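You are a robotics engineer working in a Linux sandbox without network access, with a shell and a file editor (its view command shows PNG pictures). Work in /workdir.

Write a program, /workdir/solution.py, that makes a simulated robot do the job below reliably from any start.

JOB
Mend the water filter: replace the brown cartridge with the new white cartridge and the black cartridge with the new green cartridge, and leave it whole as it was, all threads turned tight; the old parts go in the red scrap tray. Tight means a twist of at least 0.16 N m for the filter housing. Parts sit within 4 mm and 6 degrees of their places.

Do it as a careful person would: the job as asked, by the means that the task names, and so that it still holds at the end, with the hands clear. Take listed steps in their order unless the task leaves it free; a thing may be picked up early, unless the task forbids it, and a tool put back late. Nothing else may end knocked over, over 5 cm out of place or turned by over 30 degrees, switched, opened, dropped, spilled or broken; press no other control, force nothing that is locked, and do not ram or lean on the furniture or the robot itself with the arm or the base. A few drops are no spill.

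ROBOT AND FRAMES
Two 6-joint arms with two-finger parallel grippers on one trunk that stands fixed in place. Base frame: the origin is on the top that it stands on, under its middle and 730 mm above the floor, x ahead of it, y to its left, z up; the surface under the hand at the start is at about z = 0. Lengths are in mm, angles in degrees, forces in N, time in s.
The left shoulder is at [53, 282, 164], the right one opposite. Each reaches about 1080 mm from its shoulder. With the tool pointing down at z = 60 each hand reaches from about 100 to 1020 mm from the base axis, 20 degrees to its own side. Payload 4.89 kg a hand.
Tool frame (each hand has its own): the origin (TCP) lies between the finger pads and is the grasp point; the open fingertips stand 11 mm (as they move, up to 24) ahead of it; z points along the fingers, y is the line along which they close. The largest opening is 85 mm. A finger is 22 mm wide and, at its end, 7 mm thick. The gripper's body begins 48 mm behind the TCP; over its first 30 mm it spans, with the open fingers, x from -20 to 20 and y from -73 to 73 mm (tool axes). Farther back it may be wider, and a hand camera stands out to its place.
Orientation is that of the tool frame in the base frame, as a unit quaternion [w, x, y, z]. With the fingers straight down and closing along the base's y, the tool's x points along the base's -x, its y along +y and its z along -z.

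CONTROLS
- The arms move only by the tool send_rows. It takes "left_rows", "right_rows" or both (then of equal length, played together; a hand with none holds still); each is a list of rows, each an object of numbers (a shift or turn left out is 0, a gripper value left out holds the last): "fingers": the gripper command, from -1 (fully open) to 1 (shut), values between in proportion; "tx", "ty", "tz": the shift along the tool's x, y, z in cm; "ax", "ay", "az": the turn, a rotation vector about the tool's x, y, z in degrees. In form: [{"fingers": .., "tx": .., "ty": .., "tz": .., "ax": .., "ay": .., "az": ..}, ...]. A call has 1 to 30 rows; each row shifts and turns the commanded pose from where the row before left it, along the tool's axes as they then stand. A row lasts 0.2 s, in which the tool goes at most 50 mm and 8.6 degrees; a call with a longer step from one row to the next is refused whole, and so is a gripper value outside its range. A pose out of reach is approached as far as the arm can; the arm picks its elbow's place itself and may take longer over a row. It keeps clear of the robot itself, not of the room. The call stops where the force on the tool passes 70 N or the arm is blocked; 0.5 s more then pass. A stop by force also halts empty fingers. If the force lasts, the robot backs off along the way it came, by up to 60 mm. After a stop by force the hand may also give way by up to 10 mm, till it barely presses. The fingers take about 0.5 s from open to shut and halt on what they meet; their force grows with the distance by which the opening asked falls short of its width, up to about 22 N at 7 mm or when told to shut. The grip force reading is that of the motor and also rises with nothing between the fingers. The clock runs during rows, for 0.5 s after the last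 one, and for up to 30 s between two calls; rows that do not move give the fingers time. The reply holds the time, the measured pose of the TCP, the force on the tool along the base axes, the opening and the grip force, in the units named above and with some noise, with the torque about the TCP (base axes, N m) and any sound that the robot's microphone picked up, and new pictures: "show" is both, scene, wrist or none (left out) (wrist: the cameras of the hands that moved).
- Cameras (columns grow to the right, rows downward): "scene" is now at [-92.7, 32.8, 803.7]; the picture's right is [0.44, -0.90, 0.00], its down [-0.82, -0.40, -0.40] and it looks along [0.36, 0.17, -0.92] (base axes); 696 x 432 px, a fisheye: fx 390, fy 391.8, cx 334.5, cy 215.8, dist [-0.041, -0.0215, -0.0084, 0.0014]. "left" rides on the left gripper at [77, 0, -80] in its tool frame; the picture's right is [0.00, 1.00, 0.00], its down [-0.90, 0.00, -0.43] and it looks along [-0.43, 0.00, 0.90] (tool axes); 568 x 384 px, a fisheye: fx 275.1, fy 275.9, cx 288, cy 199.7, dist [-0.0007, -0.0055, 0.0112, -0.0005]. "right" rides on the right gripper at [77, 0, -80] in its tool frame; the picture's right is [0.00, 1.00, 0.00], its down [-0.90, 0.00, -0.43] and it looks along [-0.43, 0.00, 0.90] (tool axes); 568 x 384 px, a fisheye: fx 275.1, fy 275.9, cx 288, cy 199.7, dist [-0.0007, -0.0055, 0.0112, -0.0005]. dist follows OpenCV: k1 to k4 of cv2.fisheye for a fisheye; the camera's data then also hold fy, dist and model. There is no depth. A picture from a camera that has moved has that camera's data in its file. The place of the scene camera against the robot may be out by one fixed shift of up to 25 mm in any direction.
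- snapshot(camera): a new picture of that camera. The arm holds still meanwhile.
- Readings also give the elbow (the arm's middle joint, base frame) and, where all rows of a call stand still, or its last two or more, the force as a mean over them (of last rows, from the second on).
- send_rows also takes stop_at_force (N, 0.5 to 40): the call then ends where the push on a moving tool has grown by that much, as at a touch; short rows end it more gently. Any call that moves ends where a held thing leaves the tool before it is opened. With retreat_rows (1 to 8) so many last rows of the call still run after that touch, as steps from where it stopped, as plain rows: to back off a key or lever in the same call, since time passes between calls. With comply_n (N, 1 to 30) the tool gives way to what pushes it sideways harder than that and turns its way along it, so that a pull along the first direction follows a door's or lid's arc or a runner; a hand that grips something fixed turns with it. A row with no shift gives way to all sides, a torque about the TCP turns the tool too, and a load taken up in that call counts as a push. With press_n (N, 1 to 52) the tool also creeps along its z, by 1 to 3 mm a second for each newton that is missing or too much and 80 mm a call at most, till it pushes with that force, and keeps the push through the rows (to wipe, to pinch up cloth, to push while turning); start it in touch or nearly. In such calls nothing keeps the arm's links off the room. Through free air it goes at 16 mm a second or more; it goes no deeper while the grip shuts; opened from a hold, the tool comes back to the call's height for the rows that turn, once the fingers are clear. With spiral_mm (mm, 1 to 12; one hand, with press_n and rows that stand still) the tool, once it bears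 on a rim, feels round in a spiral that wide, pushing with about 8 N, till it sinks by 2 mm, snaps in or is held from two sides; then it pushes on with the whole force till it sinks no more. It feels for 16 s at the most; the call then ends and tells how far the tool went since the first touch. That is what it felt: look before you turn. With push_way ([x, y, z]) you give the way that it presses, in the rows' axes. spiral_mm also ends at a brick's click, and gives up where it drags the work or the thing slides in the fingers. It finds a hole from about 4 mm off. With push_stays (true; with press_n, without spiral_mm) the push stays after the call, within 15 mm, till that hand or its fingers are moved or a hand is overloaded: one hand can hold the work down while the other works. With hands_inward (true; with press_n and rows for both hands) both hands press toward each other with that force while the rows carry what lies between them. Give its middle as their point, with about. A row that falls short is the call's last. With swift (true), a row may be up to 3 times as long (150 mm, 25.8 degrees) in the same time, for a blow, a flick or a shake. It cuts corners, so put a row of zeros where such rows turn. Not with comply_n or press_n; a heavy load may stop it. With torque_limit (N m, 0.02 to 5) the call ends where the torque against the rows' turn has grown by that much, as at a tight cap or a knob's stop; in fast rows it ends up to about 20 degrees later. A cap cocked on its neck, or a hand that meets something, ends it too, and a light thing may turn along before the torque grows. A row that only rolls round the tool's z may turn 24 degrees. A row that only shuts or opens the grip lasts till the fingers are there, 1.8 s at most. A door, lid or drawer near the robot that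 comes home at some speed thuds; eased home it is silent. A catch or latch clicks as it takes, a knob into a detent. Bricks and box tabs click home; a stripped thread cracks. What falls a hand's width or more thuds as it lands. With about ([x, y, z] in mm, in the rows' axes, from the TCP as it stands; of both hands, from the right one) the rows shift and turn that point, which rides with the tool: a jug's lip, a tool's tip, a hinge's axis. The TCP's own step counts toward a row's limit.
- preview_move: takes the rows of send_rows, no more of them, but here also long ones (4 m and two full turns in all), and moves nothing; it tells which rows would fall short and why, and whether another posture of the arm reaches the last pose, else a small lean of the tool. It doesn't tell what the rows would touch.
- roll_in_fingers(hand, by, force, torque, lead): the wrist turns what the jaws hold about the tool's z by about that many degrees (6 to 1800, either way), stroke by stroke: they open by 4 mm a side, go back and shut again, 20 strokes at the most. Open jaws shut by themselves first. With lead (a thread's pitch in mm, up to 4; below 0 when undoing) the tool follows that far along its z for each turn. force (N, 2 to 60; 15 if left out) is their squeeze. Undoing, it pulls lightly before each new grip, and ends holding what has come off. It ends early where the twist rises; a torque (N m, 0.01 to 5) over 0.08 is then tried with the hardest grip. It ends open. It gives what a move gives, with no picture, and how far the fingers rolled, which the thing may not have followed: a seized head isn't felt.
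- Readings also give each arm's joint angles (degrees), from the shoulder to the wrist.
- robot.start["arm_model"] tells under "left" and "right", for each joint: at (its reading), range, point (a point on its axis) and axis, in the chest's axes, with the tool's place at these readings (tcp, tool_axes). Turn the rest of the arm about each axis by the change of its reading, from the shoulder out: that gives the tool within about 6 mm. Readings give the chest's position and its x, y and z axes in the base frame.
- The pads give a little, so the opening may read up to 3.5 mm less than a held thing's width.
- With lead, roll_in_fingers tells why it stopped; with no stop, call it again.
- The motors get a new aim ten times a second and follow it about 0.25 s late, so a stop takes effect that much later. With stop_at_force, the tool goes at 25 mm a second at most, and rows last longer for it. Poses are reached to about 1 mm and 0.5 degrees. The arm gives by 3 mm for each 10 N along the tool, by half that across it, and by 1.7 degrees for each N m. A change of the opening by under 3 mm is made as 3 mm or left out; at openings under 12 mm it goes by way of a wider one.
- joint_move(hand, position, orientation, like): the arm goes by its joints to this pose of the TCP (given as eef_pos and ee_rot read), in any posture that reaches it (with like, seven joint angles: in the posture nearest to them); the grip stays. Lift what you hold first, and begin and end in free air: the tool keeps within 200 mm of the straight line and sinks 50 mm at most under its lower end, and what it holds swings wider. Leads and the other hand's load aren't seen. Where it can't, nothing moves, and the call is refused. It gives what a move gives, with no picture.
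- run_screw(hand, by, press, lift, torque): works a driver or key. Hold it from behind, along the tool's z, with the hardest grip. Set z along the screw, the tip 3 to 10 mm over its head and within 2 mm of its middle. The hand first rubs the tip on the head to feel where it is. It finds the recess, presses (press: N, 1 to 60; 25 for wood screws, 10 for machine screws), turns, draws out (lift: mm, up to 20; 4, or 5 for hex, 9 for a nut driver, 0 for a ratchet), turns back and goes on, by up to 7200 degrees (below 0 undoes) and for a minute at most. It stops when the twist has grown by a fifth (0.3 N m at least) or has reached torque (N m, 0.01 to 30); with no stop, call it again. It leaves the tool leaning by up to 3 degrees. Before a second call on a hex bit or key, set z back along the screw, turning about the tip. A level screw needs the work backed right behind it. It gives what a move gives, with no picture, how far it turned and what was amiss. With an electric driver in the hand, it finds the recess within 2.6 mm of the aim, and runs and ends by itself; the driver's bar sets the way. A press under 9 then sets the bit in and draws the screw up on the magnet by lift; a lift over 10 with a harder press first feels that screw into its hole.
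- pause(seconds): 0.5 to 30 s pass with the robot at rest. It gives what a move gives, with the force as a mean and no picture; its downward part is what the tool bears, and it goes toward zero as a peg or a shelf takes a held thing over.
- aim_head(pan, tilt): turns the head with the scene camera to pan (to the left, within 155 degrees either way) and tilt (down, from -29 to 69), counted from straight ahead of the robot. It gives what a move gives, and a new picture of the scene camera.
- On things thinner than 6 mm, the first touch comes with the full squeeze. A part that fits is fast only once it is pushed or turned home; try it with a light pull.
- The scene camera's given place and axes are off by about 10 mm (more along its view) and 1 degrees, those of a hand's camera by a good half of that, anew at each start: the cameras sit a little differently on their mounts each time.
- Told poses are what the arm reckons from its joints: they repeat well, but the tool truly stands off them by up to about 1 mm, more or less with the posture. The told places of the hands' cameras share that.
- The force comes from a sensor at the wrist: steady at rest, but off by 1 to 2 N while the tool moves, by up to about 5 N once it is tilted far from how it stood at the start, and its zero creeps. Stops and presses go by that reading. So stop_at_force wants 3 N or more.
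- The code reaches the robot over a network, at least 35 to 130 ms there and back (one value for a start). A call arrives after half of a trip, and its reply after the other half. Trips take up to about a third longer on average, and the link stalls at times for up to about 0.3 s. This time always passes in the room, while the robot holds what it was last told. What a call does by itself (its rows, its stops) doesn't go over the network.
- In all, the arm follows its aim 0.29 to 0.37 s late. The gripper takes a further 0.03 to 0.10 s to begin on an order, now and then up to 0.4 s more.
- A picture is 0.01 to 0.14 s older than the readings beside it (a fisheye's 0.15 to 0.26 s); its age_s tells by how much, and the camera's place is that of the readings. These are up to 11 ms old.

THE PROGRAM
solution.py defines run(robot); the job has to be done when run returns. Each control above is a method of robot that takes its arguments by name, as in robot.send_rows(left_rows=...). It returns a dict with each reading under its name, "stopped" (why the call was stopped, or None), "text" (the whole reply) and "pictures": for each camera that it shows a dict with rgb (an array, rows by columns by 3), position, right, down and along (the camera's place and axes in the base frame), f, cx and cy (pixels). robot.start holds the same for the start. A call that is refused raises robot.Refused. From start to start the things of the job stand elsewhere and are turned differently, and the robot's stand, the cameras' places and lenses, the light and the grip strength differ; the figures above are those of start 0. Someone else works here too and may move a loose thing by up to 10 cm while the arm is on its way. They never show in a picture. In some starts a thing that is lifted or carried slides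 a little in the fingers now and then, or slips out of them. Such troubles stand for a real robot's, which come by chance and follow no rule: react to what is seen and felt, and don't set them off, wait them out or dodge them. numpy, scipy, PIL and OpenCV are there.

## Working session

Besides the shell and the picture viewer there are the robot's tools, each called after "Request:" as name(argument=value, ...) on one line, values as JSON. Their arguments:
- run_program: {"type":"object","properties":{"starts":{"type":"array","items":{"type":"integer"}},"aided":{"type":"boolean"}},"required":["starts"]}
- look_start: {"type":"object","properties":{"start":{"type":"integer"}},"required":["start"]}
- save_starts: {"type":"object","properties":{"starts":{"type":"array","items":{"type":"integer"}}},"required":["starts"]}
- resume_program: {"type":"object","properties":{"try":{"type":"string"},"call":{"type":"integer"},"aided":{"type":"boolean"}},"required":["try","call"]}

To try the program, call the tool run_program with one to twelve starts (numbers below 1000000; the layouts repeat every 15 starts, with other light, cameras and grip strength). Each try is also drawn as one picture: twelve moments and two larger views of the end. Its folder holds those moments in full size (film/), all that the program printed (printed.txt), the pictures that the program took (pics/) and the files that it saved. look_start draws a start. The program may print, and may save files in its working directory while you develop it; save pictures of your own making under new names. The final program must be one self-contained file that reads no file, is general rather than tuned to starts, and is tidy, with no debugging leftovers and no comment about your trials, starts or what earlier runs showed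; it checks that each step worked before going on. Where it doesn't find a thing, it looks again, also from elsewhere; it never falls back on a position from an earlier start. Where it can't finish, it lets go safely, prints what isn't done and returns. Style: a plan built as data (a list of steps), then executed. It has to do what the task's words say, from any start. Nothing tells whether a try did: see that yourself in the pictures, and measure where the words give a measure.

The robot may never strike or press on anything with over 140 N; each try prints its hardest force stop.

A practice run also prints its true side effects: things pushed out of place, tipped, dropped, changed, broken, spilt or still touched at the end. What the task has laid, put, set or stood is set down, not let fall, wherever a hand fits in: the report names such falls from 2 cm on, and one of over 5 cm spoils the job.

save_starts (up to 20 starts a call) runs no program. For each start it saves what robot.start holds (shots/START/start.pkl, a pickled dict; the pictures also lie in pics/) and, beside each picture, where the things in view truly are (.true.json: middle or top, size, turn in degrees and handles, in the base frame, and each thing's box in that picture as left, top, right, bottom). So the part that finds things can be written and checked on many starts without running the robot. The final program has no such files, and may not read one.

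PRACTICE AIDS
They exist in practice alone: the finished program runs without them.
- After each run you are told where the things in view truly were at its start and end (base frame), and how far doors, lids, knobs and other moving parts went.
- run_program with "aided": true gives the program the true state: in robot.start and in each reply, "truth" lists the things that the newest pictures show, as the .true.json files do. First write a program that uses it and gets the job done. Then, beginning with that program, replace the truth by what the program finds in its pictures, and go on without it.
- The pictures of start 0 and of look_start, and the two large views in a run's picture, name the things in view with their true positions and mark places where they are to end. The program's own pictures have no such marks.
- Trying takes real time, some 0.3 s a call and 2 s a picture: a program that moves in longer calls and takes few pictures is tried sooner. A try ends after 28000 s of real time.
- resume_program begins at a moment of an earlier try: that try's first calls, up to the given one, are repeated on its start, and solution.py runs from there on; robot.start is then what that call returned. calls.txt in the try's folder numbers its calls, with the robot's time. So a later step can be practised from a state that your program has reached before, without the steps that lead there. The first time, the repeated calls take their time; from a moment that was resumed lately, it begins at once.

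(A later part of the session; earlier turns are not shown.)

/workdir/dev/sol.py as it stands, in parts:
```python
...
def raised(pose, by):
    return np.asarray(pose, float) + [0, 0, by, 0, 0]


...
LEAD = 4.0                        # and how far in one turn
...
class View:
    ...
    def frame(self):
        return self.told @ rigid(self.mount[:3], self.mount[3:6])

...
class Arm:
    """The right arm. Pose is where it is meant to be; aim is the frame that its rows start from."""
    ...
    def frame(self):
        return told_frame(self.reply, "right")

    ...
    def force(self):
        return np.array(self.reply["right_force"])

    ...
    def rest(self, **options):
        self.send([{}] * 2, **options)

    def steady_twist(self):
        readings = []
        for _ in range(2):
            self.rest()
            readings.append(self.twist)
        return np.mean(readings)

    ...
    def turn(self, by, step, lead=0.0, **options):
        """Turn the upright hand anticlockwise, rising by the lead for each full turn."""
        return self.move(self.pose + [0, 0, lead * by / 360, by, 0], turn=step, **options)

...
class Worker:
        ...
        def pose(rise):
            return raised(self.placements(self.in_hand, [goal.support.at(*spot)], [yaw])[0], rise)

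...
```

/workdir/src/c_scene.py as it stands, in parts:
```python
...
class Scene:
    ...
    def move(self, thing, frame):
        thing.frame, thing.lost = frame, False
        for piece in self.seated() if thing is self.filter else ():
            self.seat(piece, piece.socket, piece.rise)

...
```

```bash
cd /workdir && cat src/d_arm.py
```

```text
# ---------------------------------------------------------------------------------------------
# Moving
# ---------------------------------------------------------------------------------------------

WIDEST = 85.0
ROWS_PER_CALL = 30


class Unfinished(Exception):
    """The job cannot go on."""


class Setback(Exception):
    """A move went wrong, but the step can be tried anew."""


def told_frame(reply, side):
    w, x, y, z = reply[side + "_ee_rot"]
    frame = rigid(reply[side + "_eef_pos"])
    frame[:3, :3] = Rotation.from_quat([x, y, z, w]).as_matrix()
    return frame


def pose_of(frame):
    pitch = np.degrees(np.arctan2(frame[2, 0], -frame[2, 2]))
    return np.r_[frame[:3, 3], bearing(frame[:3, 1]) - 90, pitch]


def steps(start, frames):
    """The shift and the turn, in the tool's axes, from each frame to the next."""
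    changes = inv([start, *frames[:-1]]) @ frames
    return changes[:, :3, 3], Rotation.from_matrix(changes[:, :3, :3]).as_rotvec(degrees=True)


def rows_through(start, frames):
    shifts, turns = steps(start, frames)
    return [dict(zip(("tx", "ty", "tz", "ax", "ay", "az"), row))
            for row in np.c_[shifts / 10, turns].round(5).tolist()]


class Arm:
    """The right arm. Pose is where it is meant to be; aim is the frame that its rows start from."""

    def __init__(self, robot):
        self.robot, self.reply = robot, robot.start
        self.aim = self.frame
        self.pose = pose_of(self.aim)

    @property
    def frame(self):
        return told_frame(self.reply, "right")

    @property
    def opening(self):
        return self.reply["right_gripper_width"]

    @property
    def force(self):
        return np.array(self.reply["right_force"])

    @property
    def twist(self):
        """The torque against a clockwise turn of the hand."""
        return self.reply["right_wrist_torque"][2]

    def send(self, rows, **options):
        self.reply = self.robot.send_rows(right_rows=rows, **options)

    def rest(self, **options):
        self.send([{}] * 2, **options)

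    def steady_twist(self):
        readings = []
        for _ in range(2):
            self.rest()
            readings.append(self.twist)
        return np.mean(readings)

    def picture(self):
        self.rest(show="wrist")
        return self.reply["pictures"]["right"]

    def open(self, width):
        self.send([{"fingers": 1 - 2 * min(width, WIDEST) / WIDEST}])

    def shut(self):
        self.send([{"fingers": 1}])

    def follow(self, poses, **options):
        """Go through the poses, one to a row; tells whether the hand got to the last."""
        for first in range(0, len(poses), ROWS_PER_CALL):
            part = poses[first:first + ROWS_PER_CALL]
            frames = tool_frame(part)
            self.send(rows_through(self.aim, frames), **options)
            if self.reply["stopped"] or norm(self.frame[:3, 3] - part[-1, :3]) > 15:
                self.locate(np.vstack([self.pose, part]))
                return False
            self.pose, self.aim = part[-1], frames[-1]
        return True

    def locate(self, path):
        """Find where on the path the hand has stopped."""
        poses = np.vstack([path[:1]] + [between(a, b, 0.25, 0.25) for a, b in zip(path, path[1:])])
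        offsets = inv(self.frame) @ tool_frame(poses)
        errors = norm(offsets[:, :3, 3], axis=1) + 40 * norm(offsets[:, :3, :3] - np.eye(3), axis=(1, 2))
        self.pose = poses[errors.argmin()].copy()
        self.aim = tool_frame(self.pose)
        if errors.min() > 4:
            self.rebase()

    def rebase(self):
        """Where the hand has drifted off its aim, count the next rows from where it stands."""
        (shift,), (turn,) = steps(self.aim, [self.frame])
        if norm(shift) > 2 or norm(turn) > 0.5:
            self.aim, pose = self.frame, pose_of(self.frame)
            pose[3] += 360 * round((self.pose[3] - pose[3]) / 360)
            self.pose = pose

    def move(self, pose, step=30, turn=7.5, **options):
        return self.follow(between(self.pose, pose, step, turn), **options)

    def settle(self, pose, point=(0, 0, 0)):
        """Go to a pose close by, and work off most of what a point of the tool stands beside it."""
        self.move(pose, step=10)
        for _ in range(3):
            error = carried(self.frame, point) - carried(tool_frame(pose), point)
            if norm(error[:2]) < 0.6 and abs(error[2]) < 0.9:
                return
            self.aim = rigid(error / 2) @ self.aim
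            self.move(pose)

    def turn(self, by, step, lead=0.0, **options):
        """Turn the upright hand anticlockwise, rising by the lead for each full turn."""
        return self.move(self.pose + [0, 0, lead * by / 360, by, 0], turn=step, **options)

    def raise_left(self):
        """Lift the left hand high over its side of the table; returns the room that it takes."""
        start = told_frame(self.reply, "left")
        swing = min(3.0, self.reply["left_joint angles"][0])
        goal = carried(rigid(SHOULDER * [1, -1, 0], -swing * UP), (377, -WRIST_SIDE, 630))
        rows = rows_through(start, tool_frame(between(pose_of(start), np.r_[goal, 0, 0], 35, 7.5)))
        for first in range(0, len(rows), ROWS_PER_CALL):
            self.reply = self.robot.send_rows(left_rows=rows[first:first + ROWS_PER_CALL])
        place = self.reply["left_eef_pos"]
        if place[2] < 550:
            raise Unfinished("the left hand is in the way")
        return Body("left hand", [Slab((-110, -80, -20), (60, 160, 400))], rigid(place))
```

```bash
cd /workdir && head -c 29000 src/e_job.py
```

```text
# ---------------------------------------------------------------------------------------------
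# The work
# ---------------------------------------------------------------------------------------------

# Poses that overlook the table and keep the upper arm upright, away from whatever stands near it.
LOOKOUTS = np.array([(430, -60, 430, 0, 5), (410, -280, 400, 0, 5), (400, 60, 380, 0, 0),
                     (370, -100, 400, 0, 20), (420, -150, 380, 90, 0), (400, 0, 380, -80, 0)], float)
YAWS = np.arange(-135, 181, 15.0)
PITCHES = (0, 15, -15, 30, -30, 45, -45)
STROKE = (-110.0, 170.0)          # the yaws between which the hand turns a housing
HOVER = 55.0                      # height over a grasp from which the hand looks at it
CRUISE = 180.0                    # least height at which the empty hand crosses the table
CLEAR = 28.0                      # how far a load is kept over what it leaves or comes down on
SLACK = 20.0                      # how much wider than a thing the fingers open
TOUCH = 4.0                       # force at which a lowering hand stops
TIGHT = 0.25                      # N m to which a housing is tightened
ROOM = 12.0                       # least gap that the arm should keep from the leaflet
NUDGES = ((2.5, 0), (-2.5, 0), (0, 2.5), (0, -2.5))    # where to feel for a socket after a miss
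TRIES = 5


class Worker:
    """Looks, picks up and sets down, with an eye on everything that stands around."""

    def __init__(self, robot):
        self.arm, self.scene = Arm(robot), Scene()
        self.fixtures = []
        self.held, self.in_hand, self.width = None, None, None
        self.leaflet_shift = 0.0

    # -- room

    def obstacles(self, *without):
        return self.scene.known((self.held, *without)) + self.fixtures

    def balls(self):
        """Balls in the tool's frame that cover the hand and what it holds."""
        balls = hand_balls(self.arm.opening)
        if self.held is None:
            return balls
        load = self.held.balls()
        return np.vstack([balls, np.c_[carried(self.in_hand, load[:, :3]), load[:, 3]]])

    def cramping(self, poses, opening, *without):
        """The cost of coming down to each of the poses with the fingers this far open."""
        gaps = [clearances(raised(poses, rise), hand_balls(opening), self.obstacles(*without))
                for rise in (0, 40, 110)]
        return crowding(np.min(gaps, 0)) + abs(poses[:, 3] - self.arm.pose[3]) / 100

    def check(self, arrived=True):
        """After a move: the hand still holds its load and was not stopped."""
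        if self.held is not None and not arrived:
            self.arm.rest()
        if self.held is not None and abs(self.arm.opening - self.width) > 6:
            piece, self.held = self.held, None
            piece.lose()
            raise Setback(f"the {piece.name} slipped out of the fingers")
        if not arrived:
            raise Setback("the hand was stopped on its way")

    def travel(self, pose):
        """Go to the pose: a load as low as there is room, an empty hand over all that is loose."""
        step, lowest = (35, CRUISE) if self.held is None else (20, 0)
        corners = route(self.arm.pose, pose, self.balls(), self.obstacles(), lowest)
        if corners is None:
            raise Setback("there is no clear way for the hand")
        for corner in corners:
            if norm(corner - self.arm.pose) > 3:
                self.arm.rebase()
                self.check(self.arm.move(corner, step))
        self.arm.rebase()
        self.check(self.arm.move(pose, step=10, stop_at_force=TOUCH))

    # -- looking

    def view(self):
        """A picture; from it, how the hand's load sits in the fingers."""
        picture = self.arm.picture()
        tool = self.arm.frame
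        view = View(picture, gripper(self.arm.opening, tool), self.scene.mount)
        self.check()
        if self.held is not None:
            self.held.frame = tool @ self.in_hand
            self.scene.track_held(view, self.held, tool)
            self.in_hand = inv(tool) @ self.held.frame
        return view

    def look(self):
        view = self.view()
        self.scene.review(view, self.held)
        return view

    def search(self, views, things):
        for view, thing in itertools.product(views, things):
            if thing.lost:
                self.scene.search(view, thing)

    def poses_around(self, thing):
        """Poses that show the thing's place from each side from which there is room."""
        for yaw in (-90, 0, 90, 175):
            poses = np.array([(*(thing.middle - back * heading(np.radians(yaw)))[:2], 240, yaw, 0)
                              for back in (70, 35, 0)])
            costs = self.cramping(poses, self.arm.opening) + [0, 5, 10]
            if np.isfinite(costs.min()):
                yield poses[costs.argmin()]

    def find(self, *things):
        """Look from one place after another till none of the things is lost; returns the views."""
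        last_seen = [thing for thing in things if isinstance(thing, Piece) and thing.frame is not None]
        near = [pose for thing in last_seen for pose in self.poses_around(thing)]
        views = []
        for pose in [None, *near, *LOOKOUTS, *raised(LOOKOUTS, -90)]:
            if not any(thing.lost for thing in things):
                break
            if pose is not None:
                if clearances(pose, self.balls(), self.obstacles()).min() < 10:
                    continue
                self.travel(pose)
            views.append(self.view())
            self.search(views[-1:], things)
        missing = [thing.name for thing in things if thing.lost]
        if missing:
            raise Unfinished("not to be seen: " + ", ".join(missing))
        return views

    # -- choosing poses

    def grasps(self, piece):
        """The poses at which the fingers could close on the piece, and how wide it is there."""
        is_housing = piece in self.scene.housings
        if piece.lean < 20:
            point = piece.at(0, 0, KNOB_GRIP if is_housing else piece.length - 16)
            turns = itertools.product(YAWS, (0,) if is_housing else PITCHES)
            return np.array([(*point, *turn) for turn in turns]), KNOB_WIDTH if is_housing else 2 * piece.radius
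        points = piece.middle + UP * max(28 - piece.radius, 0) + np.outer((0, 17, 34, -17), piece.axis)
        choices = itertools.product(points, bearing(piece.axis) + 180 * np.arange(-1, 2), PITCHES)
        return np.array([(*point, *turn) for point, *turn in choices]), 2 * piece.radius

    @staticmethod
    def placements(in_hand, feet, yaws):
        """The poses that stand a load upright with its foot at each of the places, at each yaw."""
        axis = in_hand[:3, 2]
        poses = np.array([(*foot, yaw, np.degrees(np.arctan2(axis[0], -axis[2])))
                          for foot in feet for yaw in yaws])
        poses[:, :3] -= tool_frame(poses)[:, :3, :3] @ in_hand[:3, 3]
        return poses

    def best_placement(self, piece, in_hand, width, goal):
        """The least cost of setting the piece down at the goal, and the spot and yaw for it."""
        poses = self.placements(in_hand, carried(goal.support.frame, goal.spots), YAWS)
        costs = self.cramping(poses, width + SLACK, piece) + np.repeat(goal.costs, len(YAWS))
        best = costs.argmin()
        return costs[best], goal.spots[best // len(YAWS)], poses[best, 3]

    def best_grasp(self, piece, goal):
        """The grasp, if any, that leaves the most room for taking the piece and setting it down."""
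        poses, width = self.grasps(piece)
        costs = self.cramping(poses, width + SLACK, piece) + (poses[:, 4] / 15) ** 2
        best, least, placing = None, np.inf, {}
        for k in np.argsort(costs):
            if costs[k] >= least:
                break
            in_hand = inv(tool_frame(poses[k])) @ piece.frame
            hold = tuple(np.round(in_hand[:3, 3] / 5))
            if hold not in placing:
                placing[hold] = self.best_placement(piece, in_hand, width, goal)[0]
            if costs[k] + placing[hold] < least:
                best, least = poses[k], costs[k] + placing[hold]
        return best, width

    # -- picking up and setting down

    def approach(self, piece, pose, width):
        """Bring the open fingers round the piece, following it as the pictures show it."""
        offset = pose - np.r_[piece.middle, 0, 0]
        planned = piece.middle
        self.arm.open(width + SLACK)
        self.travel(raised(pose, HOVER))
        for rise, least in ((HOVER, BORNE_OUT), (0, BORNE_OUT / 2)):
            if not self.scene.confirm(self.look(), piece, least) or norm(piece.middle - planned) > 10:
                raise Setback(f"the {piece.name} is not where it was")
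            pose = offset + np.r_[piece.middle, 0, 0]
            self.arm.settle(raised(pose, rise))
            if rise:
                self.check(self.arm.move(pose, step=6, stop_at_force=TOUCH))

    def grip(self, piece, width):
        self.arm.shut()
        if abs(self.arm.opening - width) > 5:
            piece.lose()
            raise Setback(f"the fingers did not close on the {piece.name}")
        self.held, self.width = piece, self.arm.opening
        self.in_hand = inv(self.arm.frame) @ piece.frame

    def release(self):
        if self.held is not None:
            self.held.frame, self.held = self.arm.frame @ self.in_hand, None
        self.arm.open(max(self.width or 0, self.arm.opening) + SLACK)

    def lift(self, piece):
        """Raise the piece clear of what it stands on, and see that it came along."""
        rise = CLEAR + self.scene.sheathed(piece, piece.socket)
        piece.socket = None
        self.check(self.arm.move(raised(self.arm.pose, rise), step=8))
        self.look()

    def lower(self, pose, leeway, nudges):
        """Lower the load till it bears, anew after each nudge; tells whether it went right down."""
        for nudge in ((0, 0), *nudges):
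            aim = pose + np.r_[nudge, 0, 0, 0]
            if any(nudge):
                self.arm.move(raised(self.arm.pose, 4))
                self.arm.move(np.r_[aim[:2], self.arm.pose[2:]])
            if self.arm.move(raised(aim, 5), step=3, stop_at_force=TOUCH):
                self.arm.move(raised(aim, -7), step=1, stop_at_force=TOUCH)
            self.check()
            if abs(self.arm.frame[2, 3] - pose[2]) <= leeway:
                return True
        return False

    def set_down(self, piece, goal):
        """Lower the piece at the goal till it bears, and let go only if it is right down."""
        cost, spot, yaw = self.best_placement(piece, self.in_hand, self.width, goal)
        if not np.isfinite(cost):
            raise Unfinished(f"there is no room to set the {piece.name} down")

        def pose(rise):
            return raised(self.placements(self.in_hand, [goal.support.at(*spot)], [yaw])[0], rise)

        hover = CLEAR + self.scene.sheathed(piece, goal.socket)
        self.travel(pose(hover))
        for rise in (hover, 18) if hover > 90 else (hover,):
            if rise < hover:
                self.check(self.arm.move(pose(rise), step=6, stop_at_force=TOUCH))
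            view = self.look()
            if goal.socket is not None and not self.scene.track(view, goal.support):
                goal.support.lost = True
                raise Setback("the filter is not where it was")
            if norm((pose(rise) - self.arm.pose)[:2]) > 12:
                raise Setback(f"the {piece.name} is not over its place")
            self.arm.settle(pose(rise), self.in_hand[:3, 3])
        leeway = CLEAR - 3 if goal.socket is None else 3.5 if piece in self.scene.housings else 6
        if not self.lower(pose(0), leeway, () if goal.socket is None else NUDGES):
            self.check(self.arm.move(pose(hover), step=8))
            raise Setback(f"the {piece.name} did not go right down")
        self.release()
        piece.frame = rigid(goal.support.at(*spot))
        if goal.socket is not None:
            self.scene.seat(piece, goal.socket, spot[2] - DECK)
        self.check(self.arm.move(raised(self.arm.pose, HOVER), step=12))

    def back_off(self):
        """With an empty hand, open the fingers and rise clear of what is near them."""
        if self.held is None:
            self.release()
            self.arm.move(raised(self.arm.pose, np.clip(230 - self.arm.pose[2], 0, HOVER)), step=12)

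    def persist(self, action):
        """Do the action, and after a setback do it anew."""
        for _ in range(TRIES):
            try:
                return action()
            except Setback as setback:
                reason = str(setback)
                print("Trying again:", reason)
                self.back_off()
        raise Unfinished(reason)

    def slide_leaflet(self, by):
        """Push the leaflet to the left by so much, with the shut fingers on its panel's edge."""
        stand, side = self.scene.leaflet, -np.sign(by)
        start = stand.at(32, side * (LEAFLET_HALF + 40), 110)
        poses = np.array([(*start, yaw, pitch) for yaw in (-15, 0, 15, 30) for pitch in (30, 45)])
        costs = self.cramping(poses, 0)
        if not np.isfinite(costs.min()):
            raise Setback("there is no room to push the leaflet")
        pose, way = poses[costs.argmin()], np.r_[-side * stand.frame[:3, 1], 0, 0]
        self.arm.shut()
        self.travel(pose)
        self.arm.move(pose + (abs(by) + 28) * way, step=4, stop_at_force=3 * TOUCH)
        before, pushed = stand.middle, max((self.arm.pose - pose) @ way - 28, 0)
        stand.frame, stand.lost = rigid(pushed * way[:3]) @ stand.frame, True
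        self.leaflet_shift += pushed * way[1]
        self.arm.move(self.arm.pose - 28 * way, step=10)
        self.travel(LOOKOUTS[3])
        self.find(stand)
        self.leaflet_shift += stand.middle[1] - before[1] - pushed * way[1]

    def make_room(self, piece):
        """Slide the leaflet aside if the upper arm would brush it on reaching for the piece."""
        stand = self.scene.leaflet
        poses, width = self.grasps(piece)
        poses = poses[np.isfinite(self.cramping(poses, width + SLACK, piece, stand))]
        for shift in range(0, 121, 20) if len(poses) else ():
            aside = Body(stand.name, stand.parts, rigid((0, shift, 0)) @ stand.frame)
            if clearances(poses, hand_balls(width + SLACK), [aside])[0].max() >= ROOM:
                return self.slide_leaflet(shift + 20) if shift else None

    def shift_neighbour(self, piece):
        """Stand the nearest loose piece that can be taken somewhere else."""
        loose = [other for other in self.scene.loose(piece) if norm(other.middle - piece.middle) < 170]
        for other in sorted(loose, key=lambda other: norm(other.middle - piece.middle)):
            if self.best_grasp(other, self.scene.on_board(other))[0] is not None:
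                return self.bring(other, lambda _: self.scene.on_board(other, away_from=piece))
        raise Unfinished(f"there is no room to take the {piece.name} and set it down")

    def take(self, piece, goal):
        self.make_room(piece)
        pose, width = self.best_grasp(piece, goal)
        if pose is None:
            self.shift_neighbour(piece)
            raise Setback(f"there was no room to take the {piece.name}")
        self.approach(piece, pose, width)
        self.grip(piece, width)

    def bring(self, piece, make_goal):
        """Take the piece from wherever it is and stand it at the goal."""
        def action():
            self.find(*self.scene.missing())
            goal = make_goal(piece)
            if goal.socket is not None and (self.held is not None or piece.lean > 20):
                self.bring(piece, self.scene.on_board)
            if self.held is None:
                self.take(piece, goal)
            self.lift(piece)
            self.set_down(piece, goal)
            view = self.look()
            if not (self.scene.in_view(view, piece) and self.scene.confirm(view, piece)):
                piece.lose()
                self.find(piece)
            if not self.scene.is_at(piece, goal):
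                raise Setback(f"the {piece.name} does not stand where it was put")

        self.persist(action)


class Job(Worker):
    """The steps of the plan."""

    def __init__(self, robot):
        super().__init__(robot)
        self.sockets = {}

    def housing_of(self, colour):
        return self.scene.housings[self.sockets[colour]]

    def clear_left_arm(self):
        self.fixtures.append(self.arm.raise_left())
        self.arm.move(LOOKOUTS[0])

    def survey(self):
        """Find everything, calibrate the camera, and see which cartridge sits in which socket."""
        scene = self.scene

        def calibrate():
            scene.filter.lost = True
            views = self.find(scene.filter, scene.leaflet)[-1:]
            for pose in self.poses_around(scene.filter):
                self.travel(pose)
                views.append(self.view())
            if not scene.calibrate(views):
                raise Setback("the views of the filter do not agree")
            return views

        views = self.persist(calibrate)
        red, green, blue = scene.colours_inside(views).T
        self.sockets = {"brown": int(np.argmax(green - blue)), "black": int(np.argmin(red))}
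        if self.sockets["brown"] == self.sockets["black"] or max(green - blue) < 6:
            raise Unfinished("the old cartridges cannot be told apart")
        for old, new in SWAPS:
            scene.cartridges[old], scene.cartridges[new] = cartridge(old), cartridge(new)
            scene.seat(scene.cartridges[old], self.sockets[old])
        scene.leaflet.lost = True
        self.search(views[:1], scene.missing())
        self.persist(lambda: self.find(*scene.missing()))

    def reach_knob(self, piece, yaw):
        """Bring the open fingers round a housing's knob, from above or from the last stroke."""
        if norm(self.arm.pose[:3] - piece.at(0, 0, KNOB_GRIP)) > 8:
            self.approach(piece, np.r_[piece.at(0, 0, KNOB_GRIP), yaw, 0], KNOB_WIDTH)
        else:
            self.check(self.arm.turn(yaw - self.arm.pose[3], 20))
            if not self.scene.confirm(self.look(), piece):
                raise Setback(f"the {piece.name} is not where it was")
            self.arm.settle(np.r_[piece.at(0, 0, KNOB_GRIP), yaw, 0])

    def stroke(self, piece, by, step, **options):
        """Turn the housing along its thread; tells whether it went all the way."""
        start = self.arm.pose[3]
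        arrived = self.arm.turn(by, step, LEAD, **options)
        piece.rise += LEAD * (self.arm.pose[3] - start) / 360
        return arrived

    def take(self, piece, goal):
        """A housing on a socket is undone stroke by stroke till a light pull lifts it."""
        if piece.socket is None or piece not in self.scene.housings:
            return super().take(piece, goal)
        for _ in range(8):
            self.reach_knob(piece, STROKE[0])
            self.grip(piece, KNOB_WIDTH)
            if piece.rise > THREAD - 1 and self.pulls_free():
                return
            self.check(self.stroke(piece, STROKE[1] - STROKE[0], 15))
            if piece.rise > THREAD + 0.5 and self.pulls_free():
                return
            self.release()
        raise Unfinished(f"the {piece.name} does not come off")

    def pulls_free(self):
        start = self.arm.pose
        self.arm.rest()
        load = self.arm.force[2]
        if self.arm.move(raised(start, 8), step=1, stop_at_force=3):
            self.arm.rest()
            if load - self.arm.force[2] < 2.5:
                return True
        self.check()
        self.arm.move(start, step=1)
        return False

    def park(self, colour):
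        self.bring(self.housing_of(colour), self.scene.on_board)

    def scrap(self, colour):
        """Stand the cartridge in the tray; one that lies in it out of reach may stay there."""
        piece = self.scene.cartridges[colour]
        try:
            self.bring(piece, self.scene.in_tray)
        except Unfinished:
            if self.held is not None or piece.lost or not self.scene.is_scrapped(piece):
                raise

    def fit_new(self, new, old):
        self.bring(self.scene.cartridges[new], lambda piece: self.scene.on_socket(piece, self.sockets[old]))

    def cover(self, colour):
        self.bring(self.housing_of(colour), lambda piece: self.scene.on_socket(piece, self.sockets[colour]))

    def run_down(self, piece):
        """One stroke, slow over the thread's last part; tells whether the twist began to grow."""
        whole = STROKE[1] - STROKE[0]
        quick = np.clip((piece.rise - 1) / LEAD * 360, 0, whole)
        stopped = any(not self.stroke(piece, -by, step, torque_limit=0.1)
                      for by, step in ((quick, 12), (whole - quick, 3)) if by)
        self.check()
        return stopped

    def pull_up(self, piece, idle):
        """Turn on in small steps; tells whether the twist, over its idle reading, got to tight."""
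        while self.arm.pose[3] > STROKE[0] - 10:
            self.check(self.stroke(piece, -2, 2))
            twist = self.arm.steady_twist() - idle
            if not 0.07 < twist < TIGHT:
                return twist >= TIGHT
        return False

    def tighten(self, colour):
        """Screw the housing down till it is tight; put it on anew where it binds too early."""
        piece = self.housing_of(colour)

        def action():
            self.find(*self.scene.missing())
            if piece.socket != self.sockets[colour] or piece.rise > THREAD + 2:
                self.cover(colour)
            for _ in range(8):
                self.reach_knob(piece, STROKE[1])
                idle = self.arm.steady_twist()
                self.grip(piece, KNOB_WIDTH)
                tight = self.run_down(piece) and self.pull_up(piece, idle)
                self.release()
                if tight and self.scene.confirm(self.look(), piece) and piece.rise < 2:
                    return self.back_off()
                if tight:
                    self.cover(colour)
            raise Unfinished(f"the {piece.name} does not become tight")

        self.persist(action)

    def restore_leaflet(self):
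        def action():
            self.find(self.scene.leaflet)
            if abs(self.leaflet_shift) > 15:
                self.slide_leaflet(-self.leaflet_shift)
            if abs(self.leaflet_shift) > 15:
                raise Setback("the leaflet is not back in its place")

        self.persist(action)

    def inspect(self):
        """From clear of the work, see that the old cartridges are still in the tray."""
        def action():
            self.travel(LOOKOUTS[2])
            self.look()
            strays = [old for old, _ in SWAPS if not self.scene.is_scrapped(self.scene.cartridges[old])]
            for old in strays:
                self.scrap(old)
            if strays:
                raise Setback("an old cartridge was not in the tray")

        self.persist(action)

    def let_go_safely(self):
        """Stand a load on the board, or else lower it till it bears; then open and rise."""
        with contextlib.suppress(Setback, Unfinished):
            if self.held is not None:
                self.set_down(self.held, self.scene.on_board(self.held))
        if self.held is not None:
            self.arm.move(raised(self.arm.pose, 30 - self.arm.pose[2]), step=4, stop_at_force=TOUCH)
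        self.release()
        self.back_off()
        with contextlib.suppress(Setback, Unfinished):
            self.restore_leaflet()
            self.travel(LOOKOUTS[0])


SWAPS = [("brown", "white"), ("black", "green")]

PLAN = [("move the left arm out of the way", Job.clear_left_arm),
        ("survey the table", Job.survey)]
for _old, _new in SWAPS:
    PLAN += [(f"unscrew the housing of the {_old} cartridge and stand it by", Job.park, _old),
             (f"put the {_old} cartridge in the scrap tray", Job.scrap, _old),
             (f"fit the {_new} cartridge", Job.fit_new, _new, _old),
             (f"put the housing over the {_new} cartridge", Job.cover, _old),
             (f"tighten the housing of the {_new} cartridge", Job.tighten, _old)]
PLAN += [("put the leaflet back if it was slid aside", Job.restore_leaflet),
         ("take the hand clear and look the work over", Job.inspect)]


def run(robot):
    job = Job(robot)
    for done, (title, step, *arguments) in enumerate(PLAN):
        try:
            step(job, *arguments)
        except (Unfinished, Setback, robot.Refused) as trouble:
            print(f"Could not {title}: {trouble}.")
            print("Not done: " + "; ".join(entry[0] for entry in PLAN[done:]) + ".")
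            job.let_go_safely()
            return
    print("The filter is mended.")
```

```bash
cd /workdir && tail -c +29001 src/e_job.py
```

```text
(no output)
```

```bash
cd /workdir && cat dev/debug.py dev/build.sh dev/x_mishap.py dev/x_tight.py dev/ed.py dev/replay.py dev/t_show.py dev/t_find.py; ls runs | tail -30
```

```text
# ---- debugging (not part of the final program)
import time as _time, traceback as _tb
np.set_printoptions(suppress=True, precision=1, linewidth=220)
_LOG = open("log.txt", "w", buffering=1)
_S = {"calls": 0, "depth": 0}
def _log(*a): print("  " * _S["depth"] + " ".join(str(x) for x in a), file=_LOG)
def _short(a):
    if isinstance(a, Body): return a.name
    if isinstance(a, np.ndarray): return str(a) if a.size < 8 else "[..]"
    if isinstance(a, (float, np.floating)): return "%.1f" % a
    if isinstance(a, tuple) and not isinstance(a, Goal): return "(" + ", ".join(map(_short, a)) + ")"
    return str(a) if isinstance(a, (str, int, bool, np.bool_, type(None))) else type(a).__name__
def _wrap(cls, name, after=False):
    f = getattr(cls, name)
    def g(self, *a, **k):
        if not after: _log(name.upper(), *map(_short, a))
        _S["depth"] += 1; t = _time.process_time()
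        try: r = f(self, *a, **k)
        except Exception as e:
            _S["depth"] -= 1; _log("!!", name, type(e).__name__, e); raise
        _S["depth"] -= 1
        if after: _log(name, *map(_short, a), "->", _short(r), "cpu %.1f" % (_time.process_time() - t))
        return r
    setattr(cls, name, g)
for _n in ("travel", "find", "approach", "grip", "release", "lift", "set_down", "lower", "back_off", "bring", "slide_leaflet"): _wrap(Worker, _n)
for _n in ("best_grasp",): _wrap(Worker, _n, True)
for _n in ("reach_knob", "pulls_free", "run_down", "pull_up", "let_go_safely"): _wrap(Job, _n)
for _n in ("search", "calibrate"): _wrap(Scene, _n, True)
_send = Arm.send
def _dsend(self, rows, **o):
    _send(self, rows, **o); r = self.reply; _S["reply"] = r
    ex = [x for x in r["text"].split("\n") if not x.startswith(("left_", "right_", "chest", "head pan", "clock")) and "joints allow" not in x and x != r["stopped"]]
    _S["calls"] += 1
    if not (ex or r["stopped"] or o or len(rows) > 2 or "fingers" in rows[0] or abs(self.twist) > 0.1 or norm(self.force) > 3): return
    if o.get("show") and not ex: return _log("> t%.1f" % r["clock"], "picture", pose_of(self.frame))
    _log("> t%.1f" % r["clock"], len(rows), o or "", pose_of(self.frame), "F", self.force, "T %.3f" % self.twist, "w", self.opening, (r["stopped"] or "").split(";")[0].replace("(right hand)", "").replace("the force on the tool changed by as much as was asked", "touch")[:150], ex or "")
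Arm.send = _dsend
def _err(thing):
    names = {"filter": "water filter base", "scrap tray": "red scrap tray", "leaflet": "filter leaflet"}
    n = "filter housing" if thing.name.startswith("housing") else names.get(thing.name, thing.name)
    T = [t for t in _S.get("reply", {}).get("truth") or [] if t["name"] == n and "centre" in t]
    if not T: return ""
    if thing.name == "leaflet": return "err %s yaw %s" % ((thing.middle - T[0]["centre"])[:2], T[0]["yaw"])
    m = thing.at(0, 21, 63) if thing.name == "filter" else thing.middle
    t = min(T, key=lambda t: norm(m - t["centre"]))
    return "err %s tilt %s" % ((m - t["centre"])[:3 if isinstance(thing, Piece) else 2], t["tilt"]) + (" yaw %s" % t["yaw"] if thing.name == "filter" else "")
_fit = fit
def fit(view, body, *a, **k):
    o = _fit(view, body, *a, **k); _S["fit"] = "n%d s%.2f" % (o.expected, o.support(body.frame)); return o
def _seen(name):
    f = getattr(Scene, name)
    def g(self, view, thing, *a, **k):
        was = thing.middle; _S["fit"] = ""
        if name == "track_held":
            o = Outline(view, *self.stand_in(thing), 2.5); s0 = " (still n%d s%.2f)" % (o.expected, o.support(thing.frame))
        r = f(self, view, thing, *a, **k)
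        if name == "track_held": _S["fit"] += s0
        if name != "track" or r is False or (r and (not a or norm(thing.middle - was) > 0)):
            _log(name, thing.name, r, _S["fit"], thing.middle, "d", thing.middle - was, _err(thing), "lean %.1f rise %.1f" % (thing.lean, thing.rise) if isinstance(thing, Piece) else "yaw %.1f" % bearing(thing.frame[:3, 0]))
        return r
    setattr(Scene, name, g)
for _n in ("track", "confirm", "track_held"): _seen(_n)
def _step(title, f):
    def g(job, *a):
        _log("=====", title, "t", job.arm.reply["clock"], "cpu %.0f" % _time.process_time()); _S["job"] = job
        r = f(job, *a)
        if f.__name__ == "survey": _log("mount", job.scene.mount.round(2).tolist(), job.sockets, [(t.name, t.middle) for t in job.scene.known()])
        return r
    return g
PLAN = [(t, _step(t, f), *a) for t, f, *a in PLAN]
import pickle as _pk
_V = []
_view = Worker.view
def _dview(self):
    try: return _view(self)
    finally:
        r = self.arm.reply
        _V.append(dict(t=r["clock"], told=r["pictures"]["right"]["position"], tool=self.arm.frame, opening=self.arm.opening, mount=self.scene.mount, truth=r.get("truth"), held=self.held and self.held.name,
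                       things={t.name: (t.frame.copy(), getattr(t, "socket", None), getattr(t, "rise", 0)) for t in self.scene.known()}))
Worker.view = _dview
_run = run
def run(robot):
    try: _run(robot)
    except Exception: _log(_tb.format_exc()); raise
    finally: _pk.dump(_V, open("views.pkl", "wb"))
    _log("END cpu %.0f" % _time.process_time())
#!/bin/sh
# usage: dev/build.sh [debug files...]
cd /workdir && cat src/*.py > dev/sol.py && cat dev/sol.py "$@" > solution.py && python3 -m py_compile solution.py && wc -l solution.py


# ---- staged mishaps (not part of the final program); keyed by the white cartridge's true x
_CASES = {592: [("white cartridge", "topple", 0)], 510: [("housing 1", "topple", 0), ("white cartridge", "bias", (-3, 2)), ("housing 2", "bias", (0, 4))], 609: [("brown cartridge", "drop", 0.45)],
          424: [("green cartridge", "drop", 0.5), ("housing 2", "drop", 0.6)], 593: [("white cartridge", "moved", (-70, -50)), ("housing 1", "moved", (40, 60)), ("green cartridge", "moved", (12, 8))],
          579: [("black cartridge", "drop", 0.2)], 534: [("green cartridge", "topple", 0)], 435: [("white cartridge", "drop", 0.9)],
          514: [("housing 1", "drop", 0.15), ("green cartridge", "bias", (1, -4)), ("housing 1", "bias", (3, -2))], 501: [("black cartridge", "drop", 0.8), ("white cartridge", "drop", 0.7)], 532: [("housing 2", "topple", 0)]}
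_TODO = []
def _due(piece, kind):
    for c in _TODO:
        if piece is not None and c[0] == piece.name and c[1] == kind:
            _TODO.remove(c); _log("########", c); return c
def _let_fall(w):
    w.arm.open(85); w.arm.rest(); w.arm.move(raised(w.arm.pose, 30)); w.arm.shut(); w.check()
_travel = Worker.travel
def _mtravel(self, pose):
    if self.held is not None and norm((pose - self.arm.pose)[:2]) > 50:
        c = _due(self.held, "drop")
        if c:
            corners = route(self.arm.pose, pose, self.balls(), self.obstacles(), 0)
            self.arm.move(corners[0], 20)
            P = np.vstack([between(a, b, 20, 7.5) for a, b in zip(corners, corners[1:])]); P = P[:max(2, int(len(P) * c[2]))][:28]
            rows = rows_through(self.arm.aim, tool_frame(P)); rows[-1]["fingers"] = -0.6; rows[-2]["fingers"] = -0.6
            self.arm.send(rows); self.arm.pose, self.arm.aim = P[-1], tool_frame(P[-1]); _let_fall(self)
        c = _due(self.held, "topple")
        if c:
            spot = self.scene.on_board(self.held); place = carried(spot.support.frame, spot.spots[0]); L = self.held.length
            _travel(self, np.r_[place[:2], L + 45, 90, 0]); self.arm.move(np.r_[place[:2], L + 8, 90, 35]); _let_fall(self)
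    return _travel(self, pose)
Worker.travel = _mtravel
_take = Worker.take
def _mtake(self, piece, goal):
    c = _due(piece, "moved")
    if c: piece.frame = rigid((*c[2], 0)) @ piece.frame
    return _take(self, piece, goal)
Worker.take = _mtake
_lower = Worker.lower
def _mlower(self, pose, leeway, nudges):
    c = _due(self.held, "bias") if nudges else None
    return _lower(self, pose + np.r_[c[2], 0, 0, 0] if c else pose, leeway, nudges)
Worker.lower = _mlower
_run2 = run
def run(robot):
    x = [t["centre"][0] for t in robot.start["truth"] if t["name"] == "white cartridge"]
    _TODO.extend(_CASES.get(round(x[0]), []) if x else []); _log("cases", x, _TODO)
    _run2(robot)


def run(robot):
    arm = Arm(robot)
    H = sorted([t["centre"] for t in robot.start["truth"] if t["name"] == "filter housing"], key=lambda c: c[1])
    print(H)
    for x, y in ((474, 124), (474, 34), (474, -56)):
        arm.open(63); arm.move((x, y, 260, 0, 0)); arm.settle(np.r_[x, y, 180.5, 0, 0])
        idle = arm.steady_twist(); arm.shut(); out = []
        for k in range(14):
            arm.turn(-2, 2, LEAD); out.append(round(arm.steady_twist() - idle, 2))
        print(y, "on", out, arm.opening)
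        arm.open(63); idle = arm.steady_twist(); arm.shut(); out = []
        for k in range(22):
            arm.turn(2, 2, LEAD); out.append(round(arm.steady_twist() - idle, 2))
        print(y, "off", out)
        arm.open(63); arm.move(raised(arm.pose, 80))
def sub(path, *pairs):
    s=open('/workdir/'+path).read()
    for a,b in pairs:
        assert s.count(a)==1, (path, a, s.count(a))
        s=s.replace(a,b)
    open('/workdir/'+path,'w').write(s)
def cut(path, a, b, new):
    s=open('/workdir/'+path).read()
    assert s.count(a)==1, (path, a, s.count(a))
    i=s.index(a); j=s.index(b,i+1) if b else len(s)
    open('/workdir/'+path,'w').write(s[:i]+new+s[j:])
from vis import *
import pickle
def load_run(run):
    V=pickle.load(open(f'/workdir/runs/{run}/views.pkl','rb')); P=run_pics(run)[1:]
    assert len(V)==len(P),(len(V),len(P))
    for v,p in zip(V,P): v['view']=View(p,gripper(v['opening'],v['tool']),v['mount'])
    return V
def scene_at(v):
    sc=Scene(); sc.mount=v['mount']; sc.spreads=RESTING
    for c in ('brown','white','black','green'): sc.cartridges[c]=cartridge(c)
    for t in [sc.board,sc.leaflet,sc.tray,sc.filter]+sc.pieces:
        if t.name in v['things']:
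            t.frame,s,r=v['things'][t.name]; t.frame=t.frame.copy(); t.lost=False
            if isinstance(t,Piece): t.socket,t.rise=s,r
    return sc
"""usage: run:t:name ... -> pics/m.png with the fitted outline"""
from replay import *
imgs=[]; cache={}
for a in sys.argv[1:]:
    run,t,name=a.split(':')
    if run not in cache: cache[run]=load_run(run)
    v=min(cache[run],key=lambda v:abs(v['t']-float(t))); sc=scene_at(v)
    p=[x for x in sc.known() if x.name.startswith(name)][0]; b,o=sc.stand_in(p)
    O=fit(v['view'],b,o,RESTING if getattr(p,'socket',None) is None else (3,3,4,0,0,0)); print(a,O.expected,round(O.support(b.frame),2),round(O.share_in_view,2),b.middle)
    im=draw(v['view'],[(b,o)],2); imgs.append(im[:,168:-168])
save(imgs,2)
"""search for each piece in views from well above; compare with truth"""
from replay import *
import collections
R=collections.defaultdict(list)
for run in sys.argv[1:]:
    for v in load_run(run):
        if 'board' not in v['things'] or not v['truth'] or v['tool'][2,3]<280: continue
        for k in range(7):
            sc=scene_at(v); p=sc.pieces[k]
            if p.frame is None or p.name==v['held']: continue
            if p not in sc.housings and any(norm((h.middle-p.middle)[:2])<30 and h.frame[2,3]<100 for h in sc.housings): continue
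            n='filter housing' if p in sc.housings else p.name; was=p.middle; on=p.socket is not None or abs(was[2]-96)<3
            vis=sc.in_view(v['view'],p); p.lost=True; p.socket=None
            ok=sc.search(v['view'],p); e=norm(p.middle-was)
            r='WRONG' if ok and e>12 else 'ok' if ok else 'miss' if vis else 'unseen'
            R[(n.split()[0],on)].append(r)
            if r in('WRONG','miss'): print(run,v['t'],pose_of(v['tool']).round(),p.name,r,was.round(),p.middle.round())
        v['view'].layers={}
for k in sorted(R): print(k,dict(collections.Counter(R[k])))
017_start19
017_start21
017_start22
017_start26
017_start29
018_start30
018_start31
018_start35
018_start36
018_start38
018_start39
018_start40
018_start42
018_start43
019_start31
020_start45
020_start46
020_start47
020_start49
020_start50
021_start45
021_start46
021_start53
021_start54
021_start55
022_start46
022_start52
022_start53
022_start57
022_start58
```

```bash
cd /workdir && grep -n "########" runs/022_start57/log.txt; awk 'NR>=75 && NR<=175' runs/022_start57/log.txt | cut -c1-200; sed -n 60,70p runs/022_start57/calls.txt | cut -c1-160
```

```text
80:    ######## ('housing 1', 'drop', 0.15)
276:    ######## ('housing 1', 'bias', (3, -2))
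479:    ######## ('green cartridge', 'bias', (1, -4))
  LIFT housing 1
    > t95.3 15  [ 475.3  -55.7  314.3 -190.    -0.2] F [ 0.1 -0.8 -2.1] T -0.030 w 42.2  
    > t96.4 picture [ 475.3  -55.6  314.1 -190.    -0.2]
    track_held housing 1 None n82 s0.85 (still n83 s0.85) [474.3 -56.4 244.8] d [0. 0. 0.] err [-0.7 -0.4 -0.2] tilt 0 lean 0.4 rise 9.4
  SET_DOWN housing 1 Goal
    ######## ('housing 1', 'drop', 0.15)
    > t99.1 2  [ 440.8  -64.   306.7 -190.    -0.1] F [ 0.  -0.6  0. ] T -0.010 w 68.3  ['heard: thud']
    > t100.2 1  [ 440.   -64.   306.8 -190.    -0.2] F [ 0.1 -0.6 -0.7] T -0.010 w 85.3  
    > t103.7 1  [ 439.8  -63.7  337.  -190.    -0.2] F [-0.6 -0.4 -0.5] T -0.010 w 0.0  
  !! set_down Setback the housing 1 slipped out of the fingers
  BACK_OFF
    RELEASE
      > t105.0 1  [ 439.8  -63.7  337.  -190.    -0.2] F [-0.6 -0.4 -0.7] T -0.010 w 62.9  
  FIND housing 1
    > t107.1 picture [ 439.8  -63.7  337.  -190.    -0.2]
    search View housing 1 -> True cpu 0.0
  REACH_KNOB housing 1 -110.0
    APPROACH housing 1 [ 475.3  -56.5  189.2 -110.     0. ] 43.0
      > t108.1 1  [ 439.8  -63.8  337.  -190.    -0.2] F [-0.3 -0.4 -0.7] T 0.000 w 62.9  
      TRAVEL [ 475.3  -56.5  244.2 -110.     0. ]
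        > t114.8 30  [467.9 -57.7 265.5 -51.1   0.1] F [-0.4 -0.7 -0.6] T 0.000 w 62.9  
        > t117.2 8  [ 474.6  -56.5  245.5 -109.7   -0.1] F [ 0.  -0.6 -0.7] T -0.010 w 62.9  
        > t118.1 1 {'stop_at_force': 4.0} [ 474.5  -56.5  245.4 -109.7    0. ] F [-0.1 -0.4 -0.9] T -0.010 w 62.9  
      > t119.2 picture [ 474.5  -56.5  245.4 -109.7    0. ]
      track filter True n193 s0.86 [476.   34.3  12. ] d [0.1 0.1 0. ] err [ 1.2 -0.7] tilt 0 yaw 90.0 yaw -0.5
      confirm housing 1 True n99 s0.76 [475.3 -55.8 119.3] d [ 0.   0.7 -0.5] err [ 0.3 -0.8  0.3] tilt 0 lean 0.0 rise 8.3
      > t124.5 10 {'stop_at_force': 4.0} [ 475.8  -55.6  189.6 -109.7    0. ] F [ 0.1 -0.2 -0.7] T 0.000 w 62.9  
      > t125.6 picture [ 475.7  -55.6  189.7 -109.7    0. ]
      track filter True n194 s0.82 [475.9  34.4  12. ] d [-0.1  0.1  0. ] err [ 1.1 -0.6] tilt 0 yaw 90.0 yaw -0.4
      confirm housing 1 True n110 s0.78 [475.3 -55.7 118.8] d [ 0.   0.  -0.4] err [ 0.3 -0.7 -0.2] tilt 0 lean 0.0 rise 7.8
  GRIP housing 1 43.0
    > t128.6 1  [ 474.8  -55.3  188.9 -109.7   -0.1] F [-0.6 -0.9 -0.4] T -0.010 w 42.8  
  PULLS_FREE
    > t130.9 8 {'stop_at_force': 3} [ 474.8  -55.3  188.9 -109.7   -0.1] F [-0.2 -0.9 -0.5] T 0.000 w 42.8 stopped in row 3 : touch 
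  > t136.4 19  [ 475.8  -54.9  192.2 -190.4   -0.1] F [ 3.6  1.6 -1.8] T -0.520 w 42.8  
  PULLS_FREE
    > t137.5 2  [ 475.7  -55.   192.2 -190.3    0.1] F [ 3.   1.7 -1.9] T -0.500 w 42.8  
    > t138.6 8 {'stop_at_force': 3} [ 475.8  -54.9  192.2 -190.3   -0. ] F [ 0.4 -0.5 -1.5] T -0.070 w 42.8 stopped in row 3 : touch 
    > t139.6 1  [ 475.7  -55.   192.2 -190.2   -0. ] F [0.6 2.7 0.6] T -0.330 w 42.8  
  RELEASE
    > t140.7 1  [ 475.6  -56.   191.1 -189.6   -0. ] F [-0.5  0.  -0.8] T -0.020 w 62.9  
  REACH_KNOB housing 1 -110.0
    > t144.2 14  [ 475.6  -56.   191.1 -110.1    0.1] F [-0.2 -0.5 -0.7] T 0.000 w 62.9  
    > t145.3 picture [ 475.5  -56.   191.  -109.8   -0. ]
    track filter True n198 s0.69 [477.3  34.4  12. ] d [ 1.4 -0.   0. ] err [ 1.1 -0.6] tilt 0 yaw 91.0 yaw 0.5
    track filter True n198 s0.69 [477.3  34.4  12. ] d [0. 0. 0.] err [ 1.1 -0.6] tilt 0 yaw 91.0 yaw 0.5
    confirm housing 1 True n111 s0.77 [478.  -55.8 118.7] d [-0.1 -0.2 -3.2] err [-0.  -0.8 -0.3] tilt 0 lean 0.0 rise 7.7
  GRIP housing 1 43.0
    > t148.3 1  [ 477.6  -55.3  188.3 -109.8   -0. ] F [-0.8 -0.4 -0.5] T -0.010 w 42.8  
  PULLS_FREE
    > t150.7 8 {'stop_at_force': 3} [ 477.6  -55.4  188.3 -109.8   -0. ] F [-0.7 -0.3 -0.7] T -0.010 w 42.8 stopped in row 3 : touch 
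  > t156.7 19  [ 478.8  -55.1  191.9 -190.2    0.1] F [ 3.2  2.6 -1.7] T -0.540 w 42.8  
  PULLS_FREE
    > t157.8 2  [ 478.8  -55.1  191.9 -190.2    0.1] F [ 3.3  2.6 -1.6] T -0.530 w 42.8  
    > t158.9 8 {'stop_at_force': 3} [ 478.8  -55.1  191.9 -190.2    0.1] F [ 0.9  0.  -1.7] T -0.090 w 42.8 stopped in row 2 : touch 
    > t159.8 1  [ 478.6  -55.1  191.9 -190.1    0.2] F [ 3.9  2.8 -1.9] T -0.300 w 42.8  
  RELEASE
    > t161.4 1  [ 478.8  -55.   191.8 -190.1    0.2] F [-0.7 -0.2 -0.9] T -0.020 w 62.9  
  REACH_KNOB housing 1 -110.0
    > t164.9 14  [ 478.   -55.8  191.5 -109.8   -0. ] F [-0.9 -0.6 -1.1] T -0.020 w 62.9  
    > t166.0 picture [ 478.   -55.7  191.5 -109.5    0.1]
    track filter True n192 s0.67 [478.6  34.2  12. ] d [ 1.3 -0.1  0. ] err [ 1.  -0.8] tilt 0 yaw 92.0 yaw 1.5
    track filter True n192 s0.67 [478.6  34.2  12. ] d [0. 0. 0.] err [ 1.  -0.8] tilt 0 yaw 92.0 yaw 1.5
    confirm housing 1 True n109 s0.78 [480.9 -55.9 119. ] d [-0.1 -0.2 -2.8] err [-0.1 -0.9  0. ] tilt 0 lean 0.0 rise 8.0
  GRIP housing 1 43.0
    > t169.9 1  [ 480.2  -56.1  189.6 -109.5    0.1] F [-1.5 -0.9  1.7] T 0.000 w 42.8  
  PULLS_FREE
    > t172.2 8 {'stop_at_force': 3} [ 480.2  -56.1  189.6 -109.5    0.1] F [-1.1 -0.5 -0.7] T 0.000 w 42.8 stopped in row 2 : touch 
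    > t173.1 1  [ 480.3  -56.1  189.6 -109.5    0.1] F [-4.5 -0.7  1.9] T -0.010 w 42.8  
  > t177.0 19  [ 481.8  -57.5  190.7 -267.2    0.3] F [ 0.1 -0.5 -1.3] T -0.070 w 41.5 stopped in row 14 : the held thing left the tool 
  BACK_OFF
  FIND
  LIFT housing 1
    > t181.8 15  [ 481.5  -57.   306.2 -267.2    0.2] F [-0.1 -0.7 -2.1] T -0.010 w 41.5  
    > t183.0 picture [ 481.6  -57.   305.9 -267.2    0.2]
    track_held housing 1 None n70 s0.79 (still n76 s0.27) [480.9 -57.6 235.3] d [0. 0. 0.] err [-1.1 -2.6  0.3] tilt 0 lean 0.1 rise 10.3
  SET_DOWN housing 1 Goal
    TRAVEL [ 403.7 -210.6  173.6   90.     0.1]
      > t185.4 6  [ 373.2  -79.6  286.2 -267.7    0.1] F [-0.3 -0.4 -1.3] T -0.020 w 41.5  
      > t187.6 7  [ 372.2 -180.4  200.7 -269.4    0.2] F [-0.4 -0.3 -1.9] T -0.010 w 41.5  
      > t188.9 3  [ 403.6 -211.4  174.2   89.7    0.2] F [-0.5 -0.5 -1.9] T 0.000 w 41.5  
      > t189.8 1 {'stop_at_force': 4.0} [ 403.5 -211.2  174.4   89.7    0.2] F [-0.5 -0.3 -2. ] T 0.010 w 41.5  
    > t190.9 picture [ 403.5 -211.2  174.4   89.7    0.2]
    track_held housing 1 None n79 s0.82 (still n80 s0.31) [ 403.  -211.7  103.8] d [0. 0. 0.] err [-1.  -2.7  0.8] tilt 0 lean 0.1 rise 10.3
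    LOWER [ 403.7 -210.6  145.6   90.     0.1] 25.0 ()
      > t196.2 8 {'stop_at_force': 4.0} [ 404.  -211.1  150.7   89.7    0.2] F [-1.2 -0.5 -2.2] T 0.010 w 41.5  
      > t198.1 12 {'stop_at_force': 4.0} [ 403.9 -211.1  146.4   89.7    0.1] F [-1.4 -0.5 -0.5] T 0.020 w 41.5 stopped in row 6 : touch 
    RELEASE
      > t199.2 1  [ 403.9 -211.1  146.4   89.7    0.1] F [-1.4 -0.4 -0.8] T 0.010 w 62.9  
    > t200.9 5  [ 403.3 -210.6  201.6   89.7    0.1] F [-0.7 -0.1 -1.3] T -0.010 w 62.9  
  > t202.0 picture [ 403.4 -210.6  201.4   89.7    0.1]
  confirm housing 1 True n101 s0.90 [ 403.3 -209.6   75. ] d [0.4 1.4 0. ] err [-0.7 -0.6  0. ] tilt 0 lean 0.0 rise -36.0
===== put the brown cartridge in the scrap tray t 202.0 cpu 10
BRING brown cartridge method
  FIND
  best_grasp brown cartridge Goal -> ([481.  -55.7 127.   90.  -15. ], 38) cpu 2.3
  APPROACH brown cartridge [481.  -55.7 127.   90.  -15. ] 38
    > t205.8 1  [ 403.4 -210.6  201.4   89.7    0.1] F [-0.8 -0.1 -1.2] T -0.010 w 58.1  
    TRAVEL [481.  -55.7 182.   90.  -15. ]
      > t207.6 5  [481.5 -55.4 181.   89.8 -14.5] F [-2.2 -0.5 -1. ] T -0.060 w 58.1  
      > t208.5 1 {'stop_at_force': 4.0} [ 481.3  -56.5  182.3 -269.8  -15.4] F [-1.7 -0.2 -1.5] T -0.060 w 58.1  
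60 118.1 s send_rows
61 119.2 s send_rows
62 120.5 s send_rows
63 121.5 s send_rows
64 124.5 s send_rows
65 125.6 s send_rows
66 126.9 s send_rows
67 128.6 s send_rows
68 129.8 s send_rows
69 130.9 s send_rows
70 131.8 s send_rows
```

```bash
cd /workdir && cat > dev/x_stuck.py <<'EOF'


def run(robot):
    arm = Arm(robot)
    def H():
        arm.rest(show="wrist")
        T = [t for t in arm.reply["truth"] if t["name"] == "filter housing"]
        t = min(T, key=lambda t: norm(np.array(t["centre"][:2]) - arm.pose[:2]))
        return t["centre"], t["yaw"], t["tilt"]
    print("start", H(), arm.force, arm.opening)
    start = arm.pose.copy()
    out = []
    for k in range(6):
        arm.move(raised(arm.pose, 0.7)); arm.rest(); out.append((round(arm.frame[2, 3] - start[2], 1), arm.force[2]))
        if arm.force[2] < -12: break
    print("pull", out, H())
    arm.move(start)
    idle = arm.steady_twist(); out = []
    for k in range(10):
        arm.turn(3, 3); out.append(round(arm.steady_twist() - idle, 2))
        if out[-1] < -0.3: break
    print("ccw", out, H(), arm.force)
    arm.move(start, turn=3)
    out = []
    for k in range(10):
        arm.turn(-6, 6, LEAD); out.append(round(arm.steady_twist() - idle, 2))
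        if out[-1] > 0.3: break
    print("cw", out, H(), arm.force)
    out = []
    for k in range(25):
        arm.turn(6, 6, LEAD); out.append(round(arm.steady_twist() - idle, 2))
        if out[-1] < -0.3: break
    print("ccw", out, H(), arm.force)
EOF
dev/build.sh dev/x_stuck.py
```

```text
1661 solution.py
```

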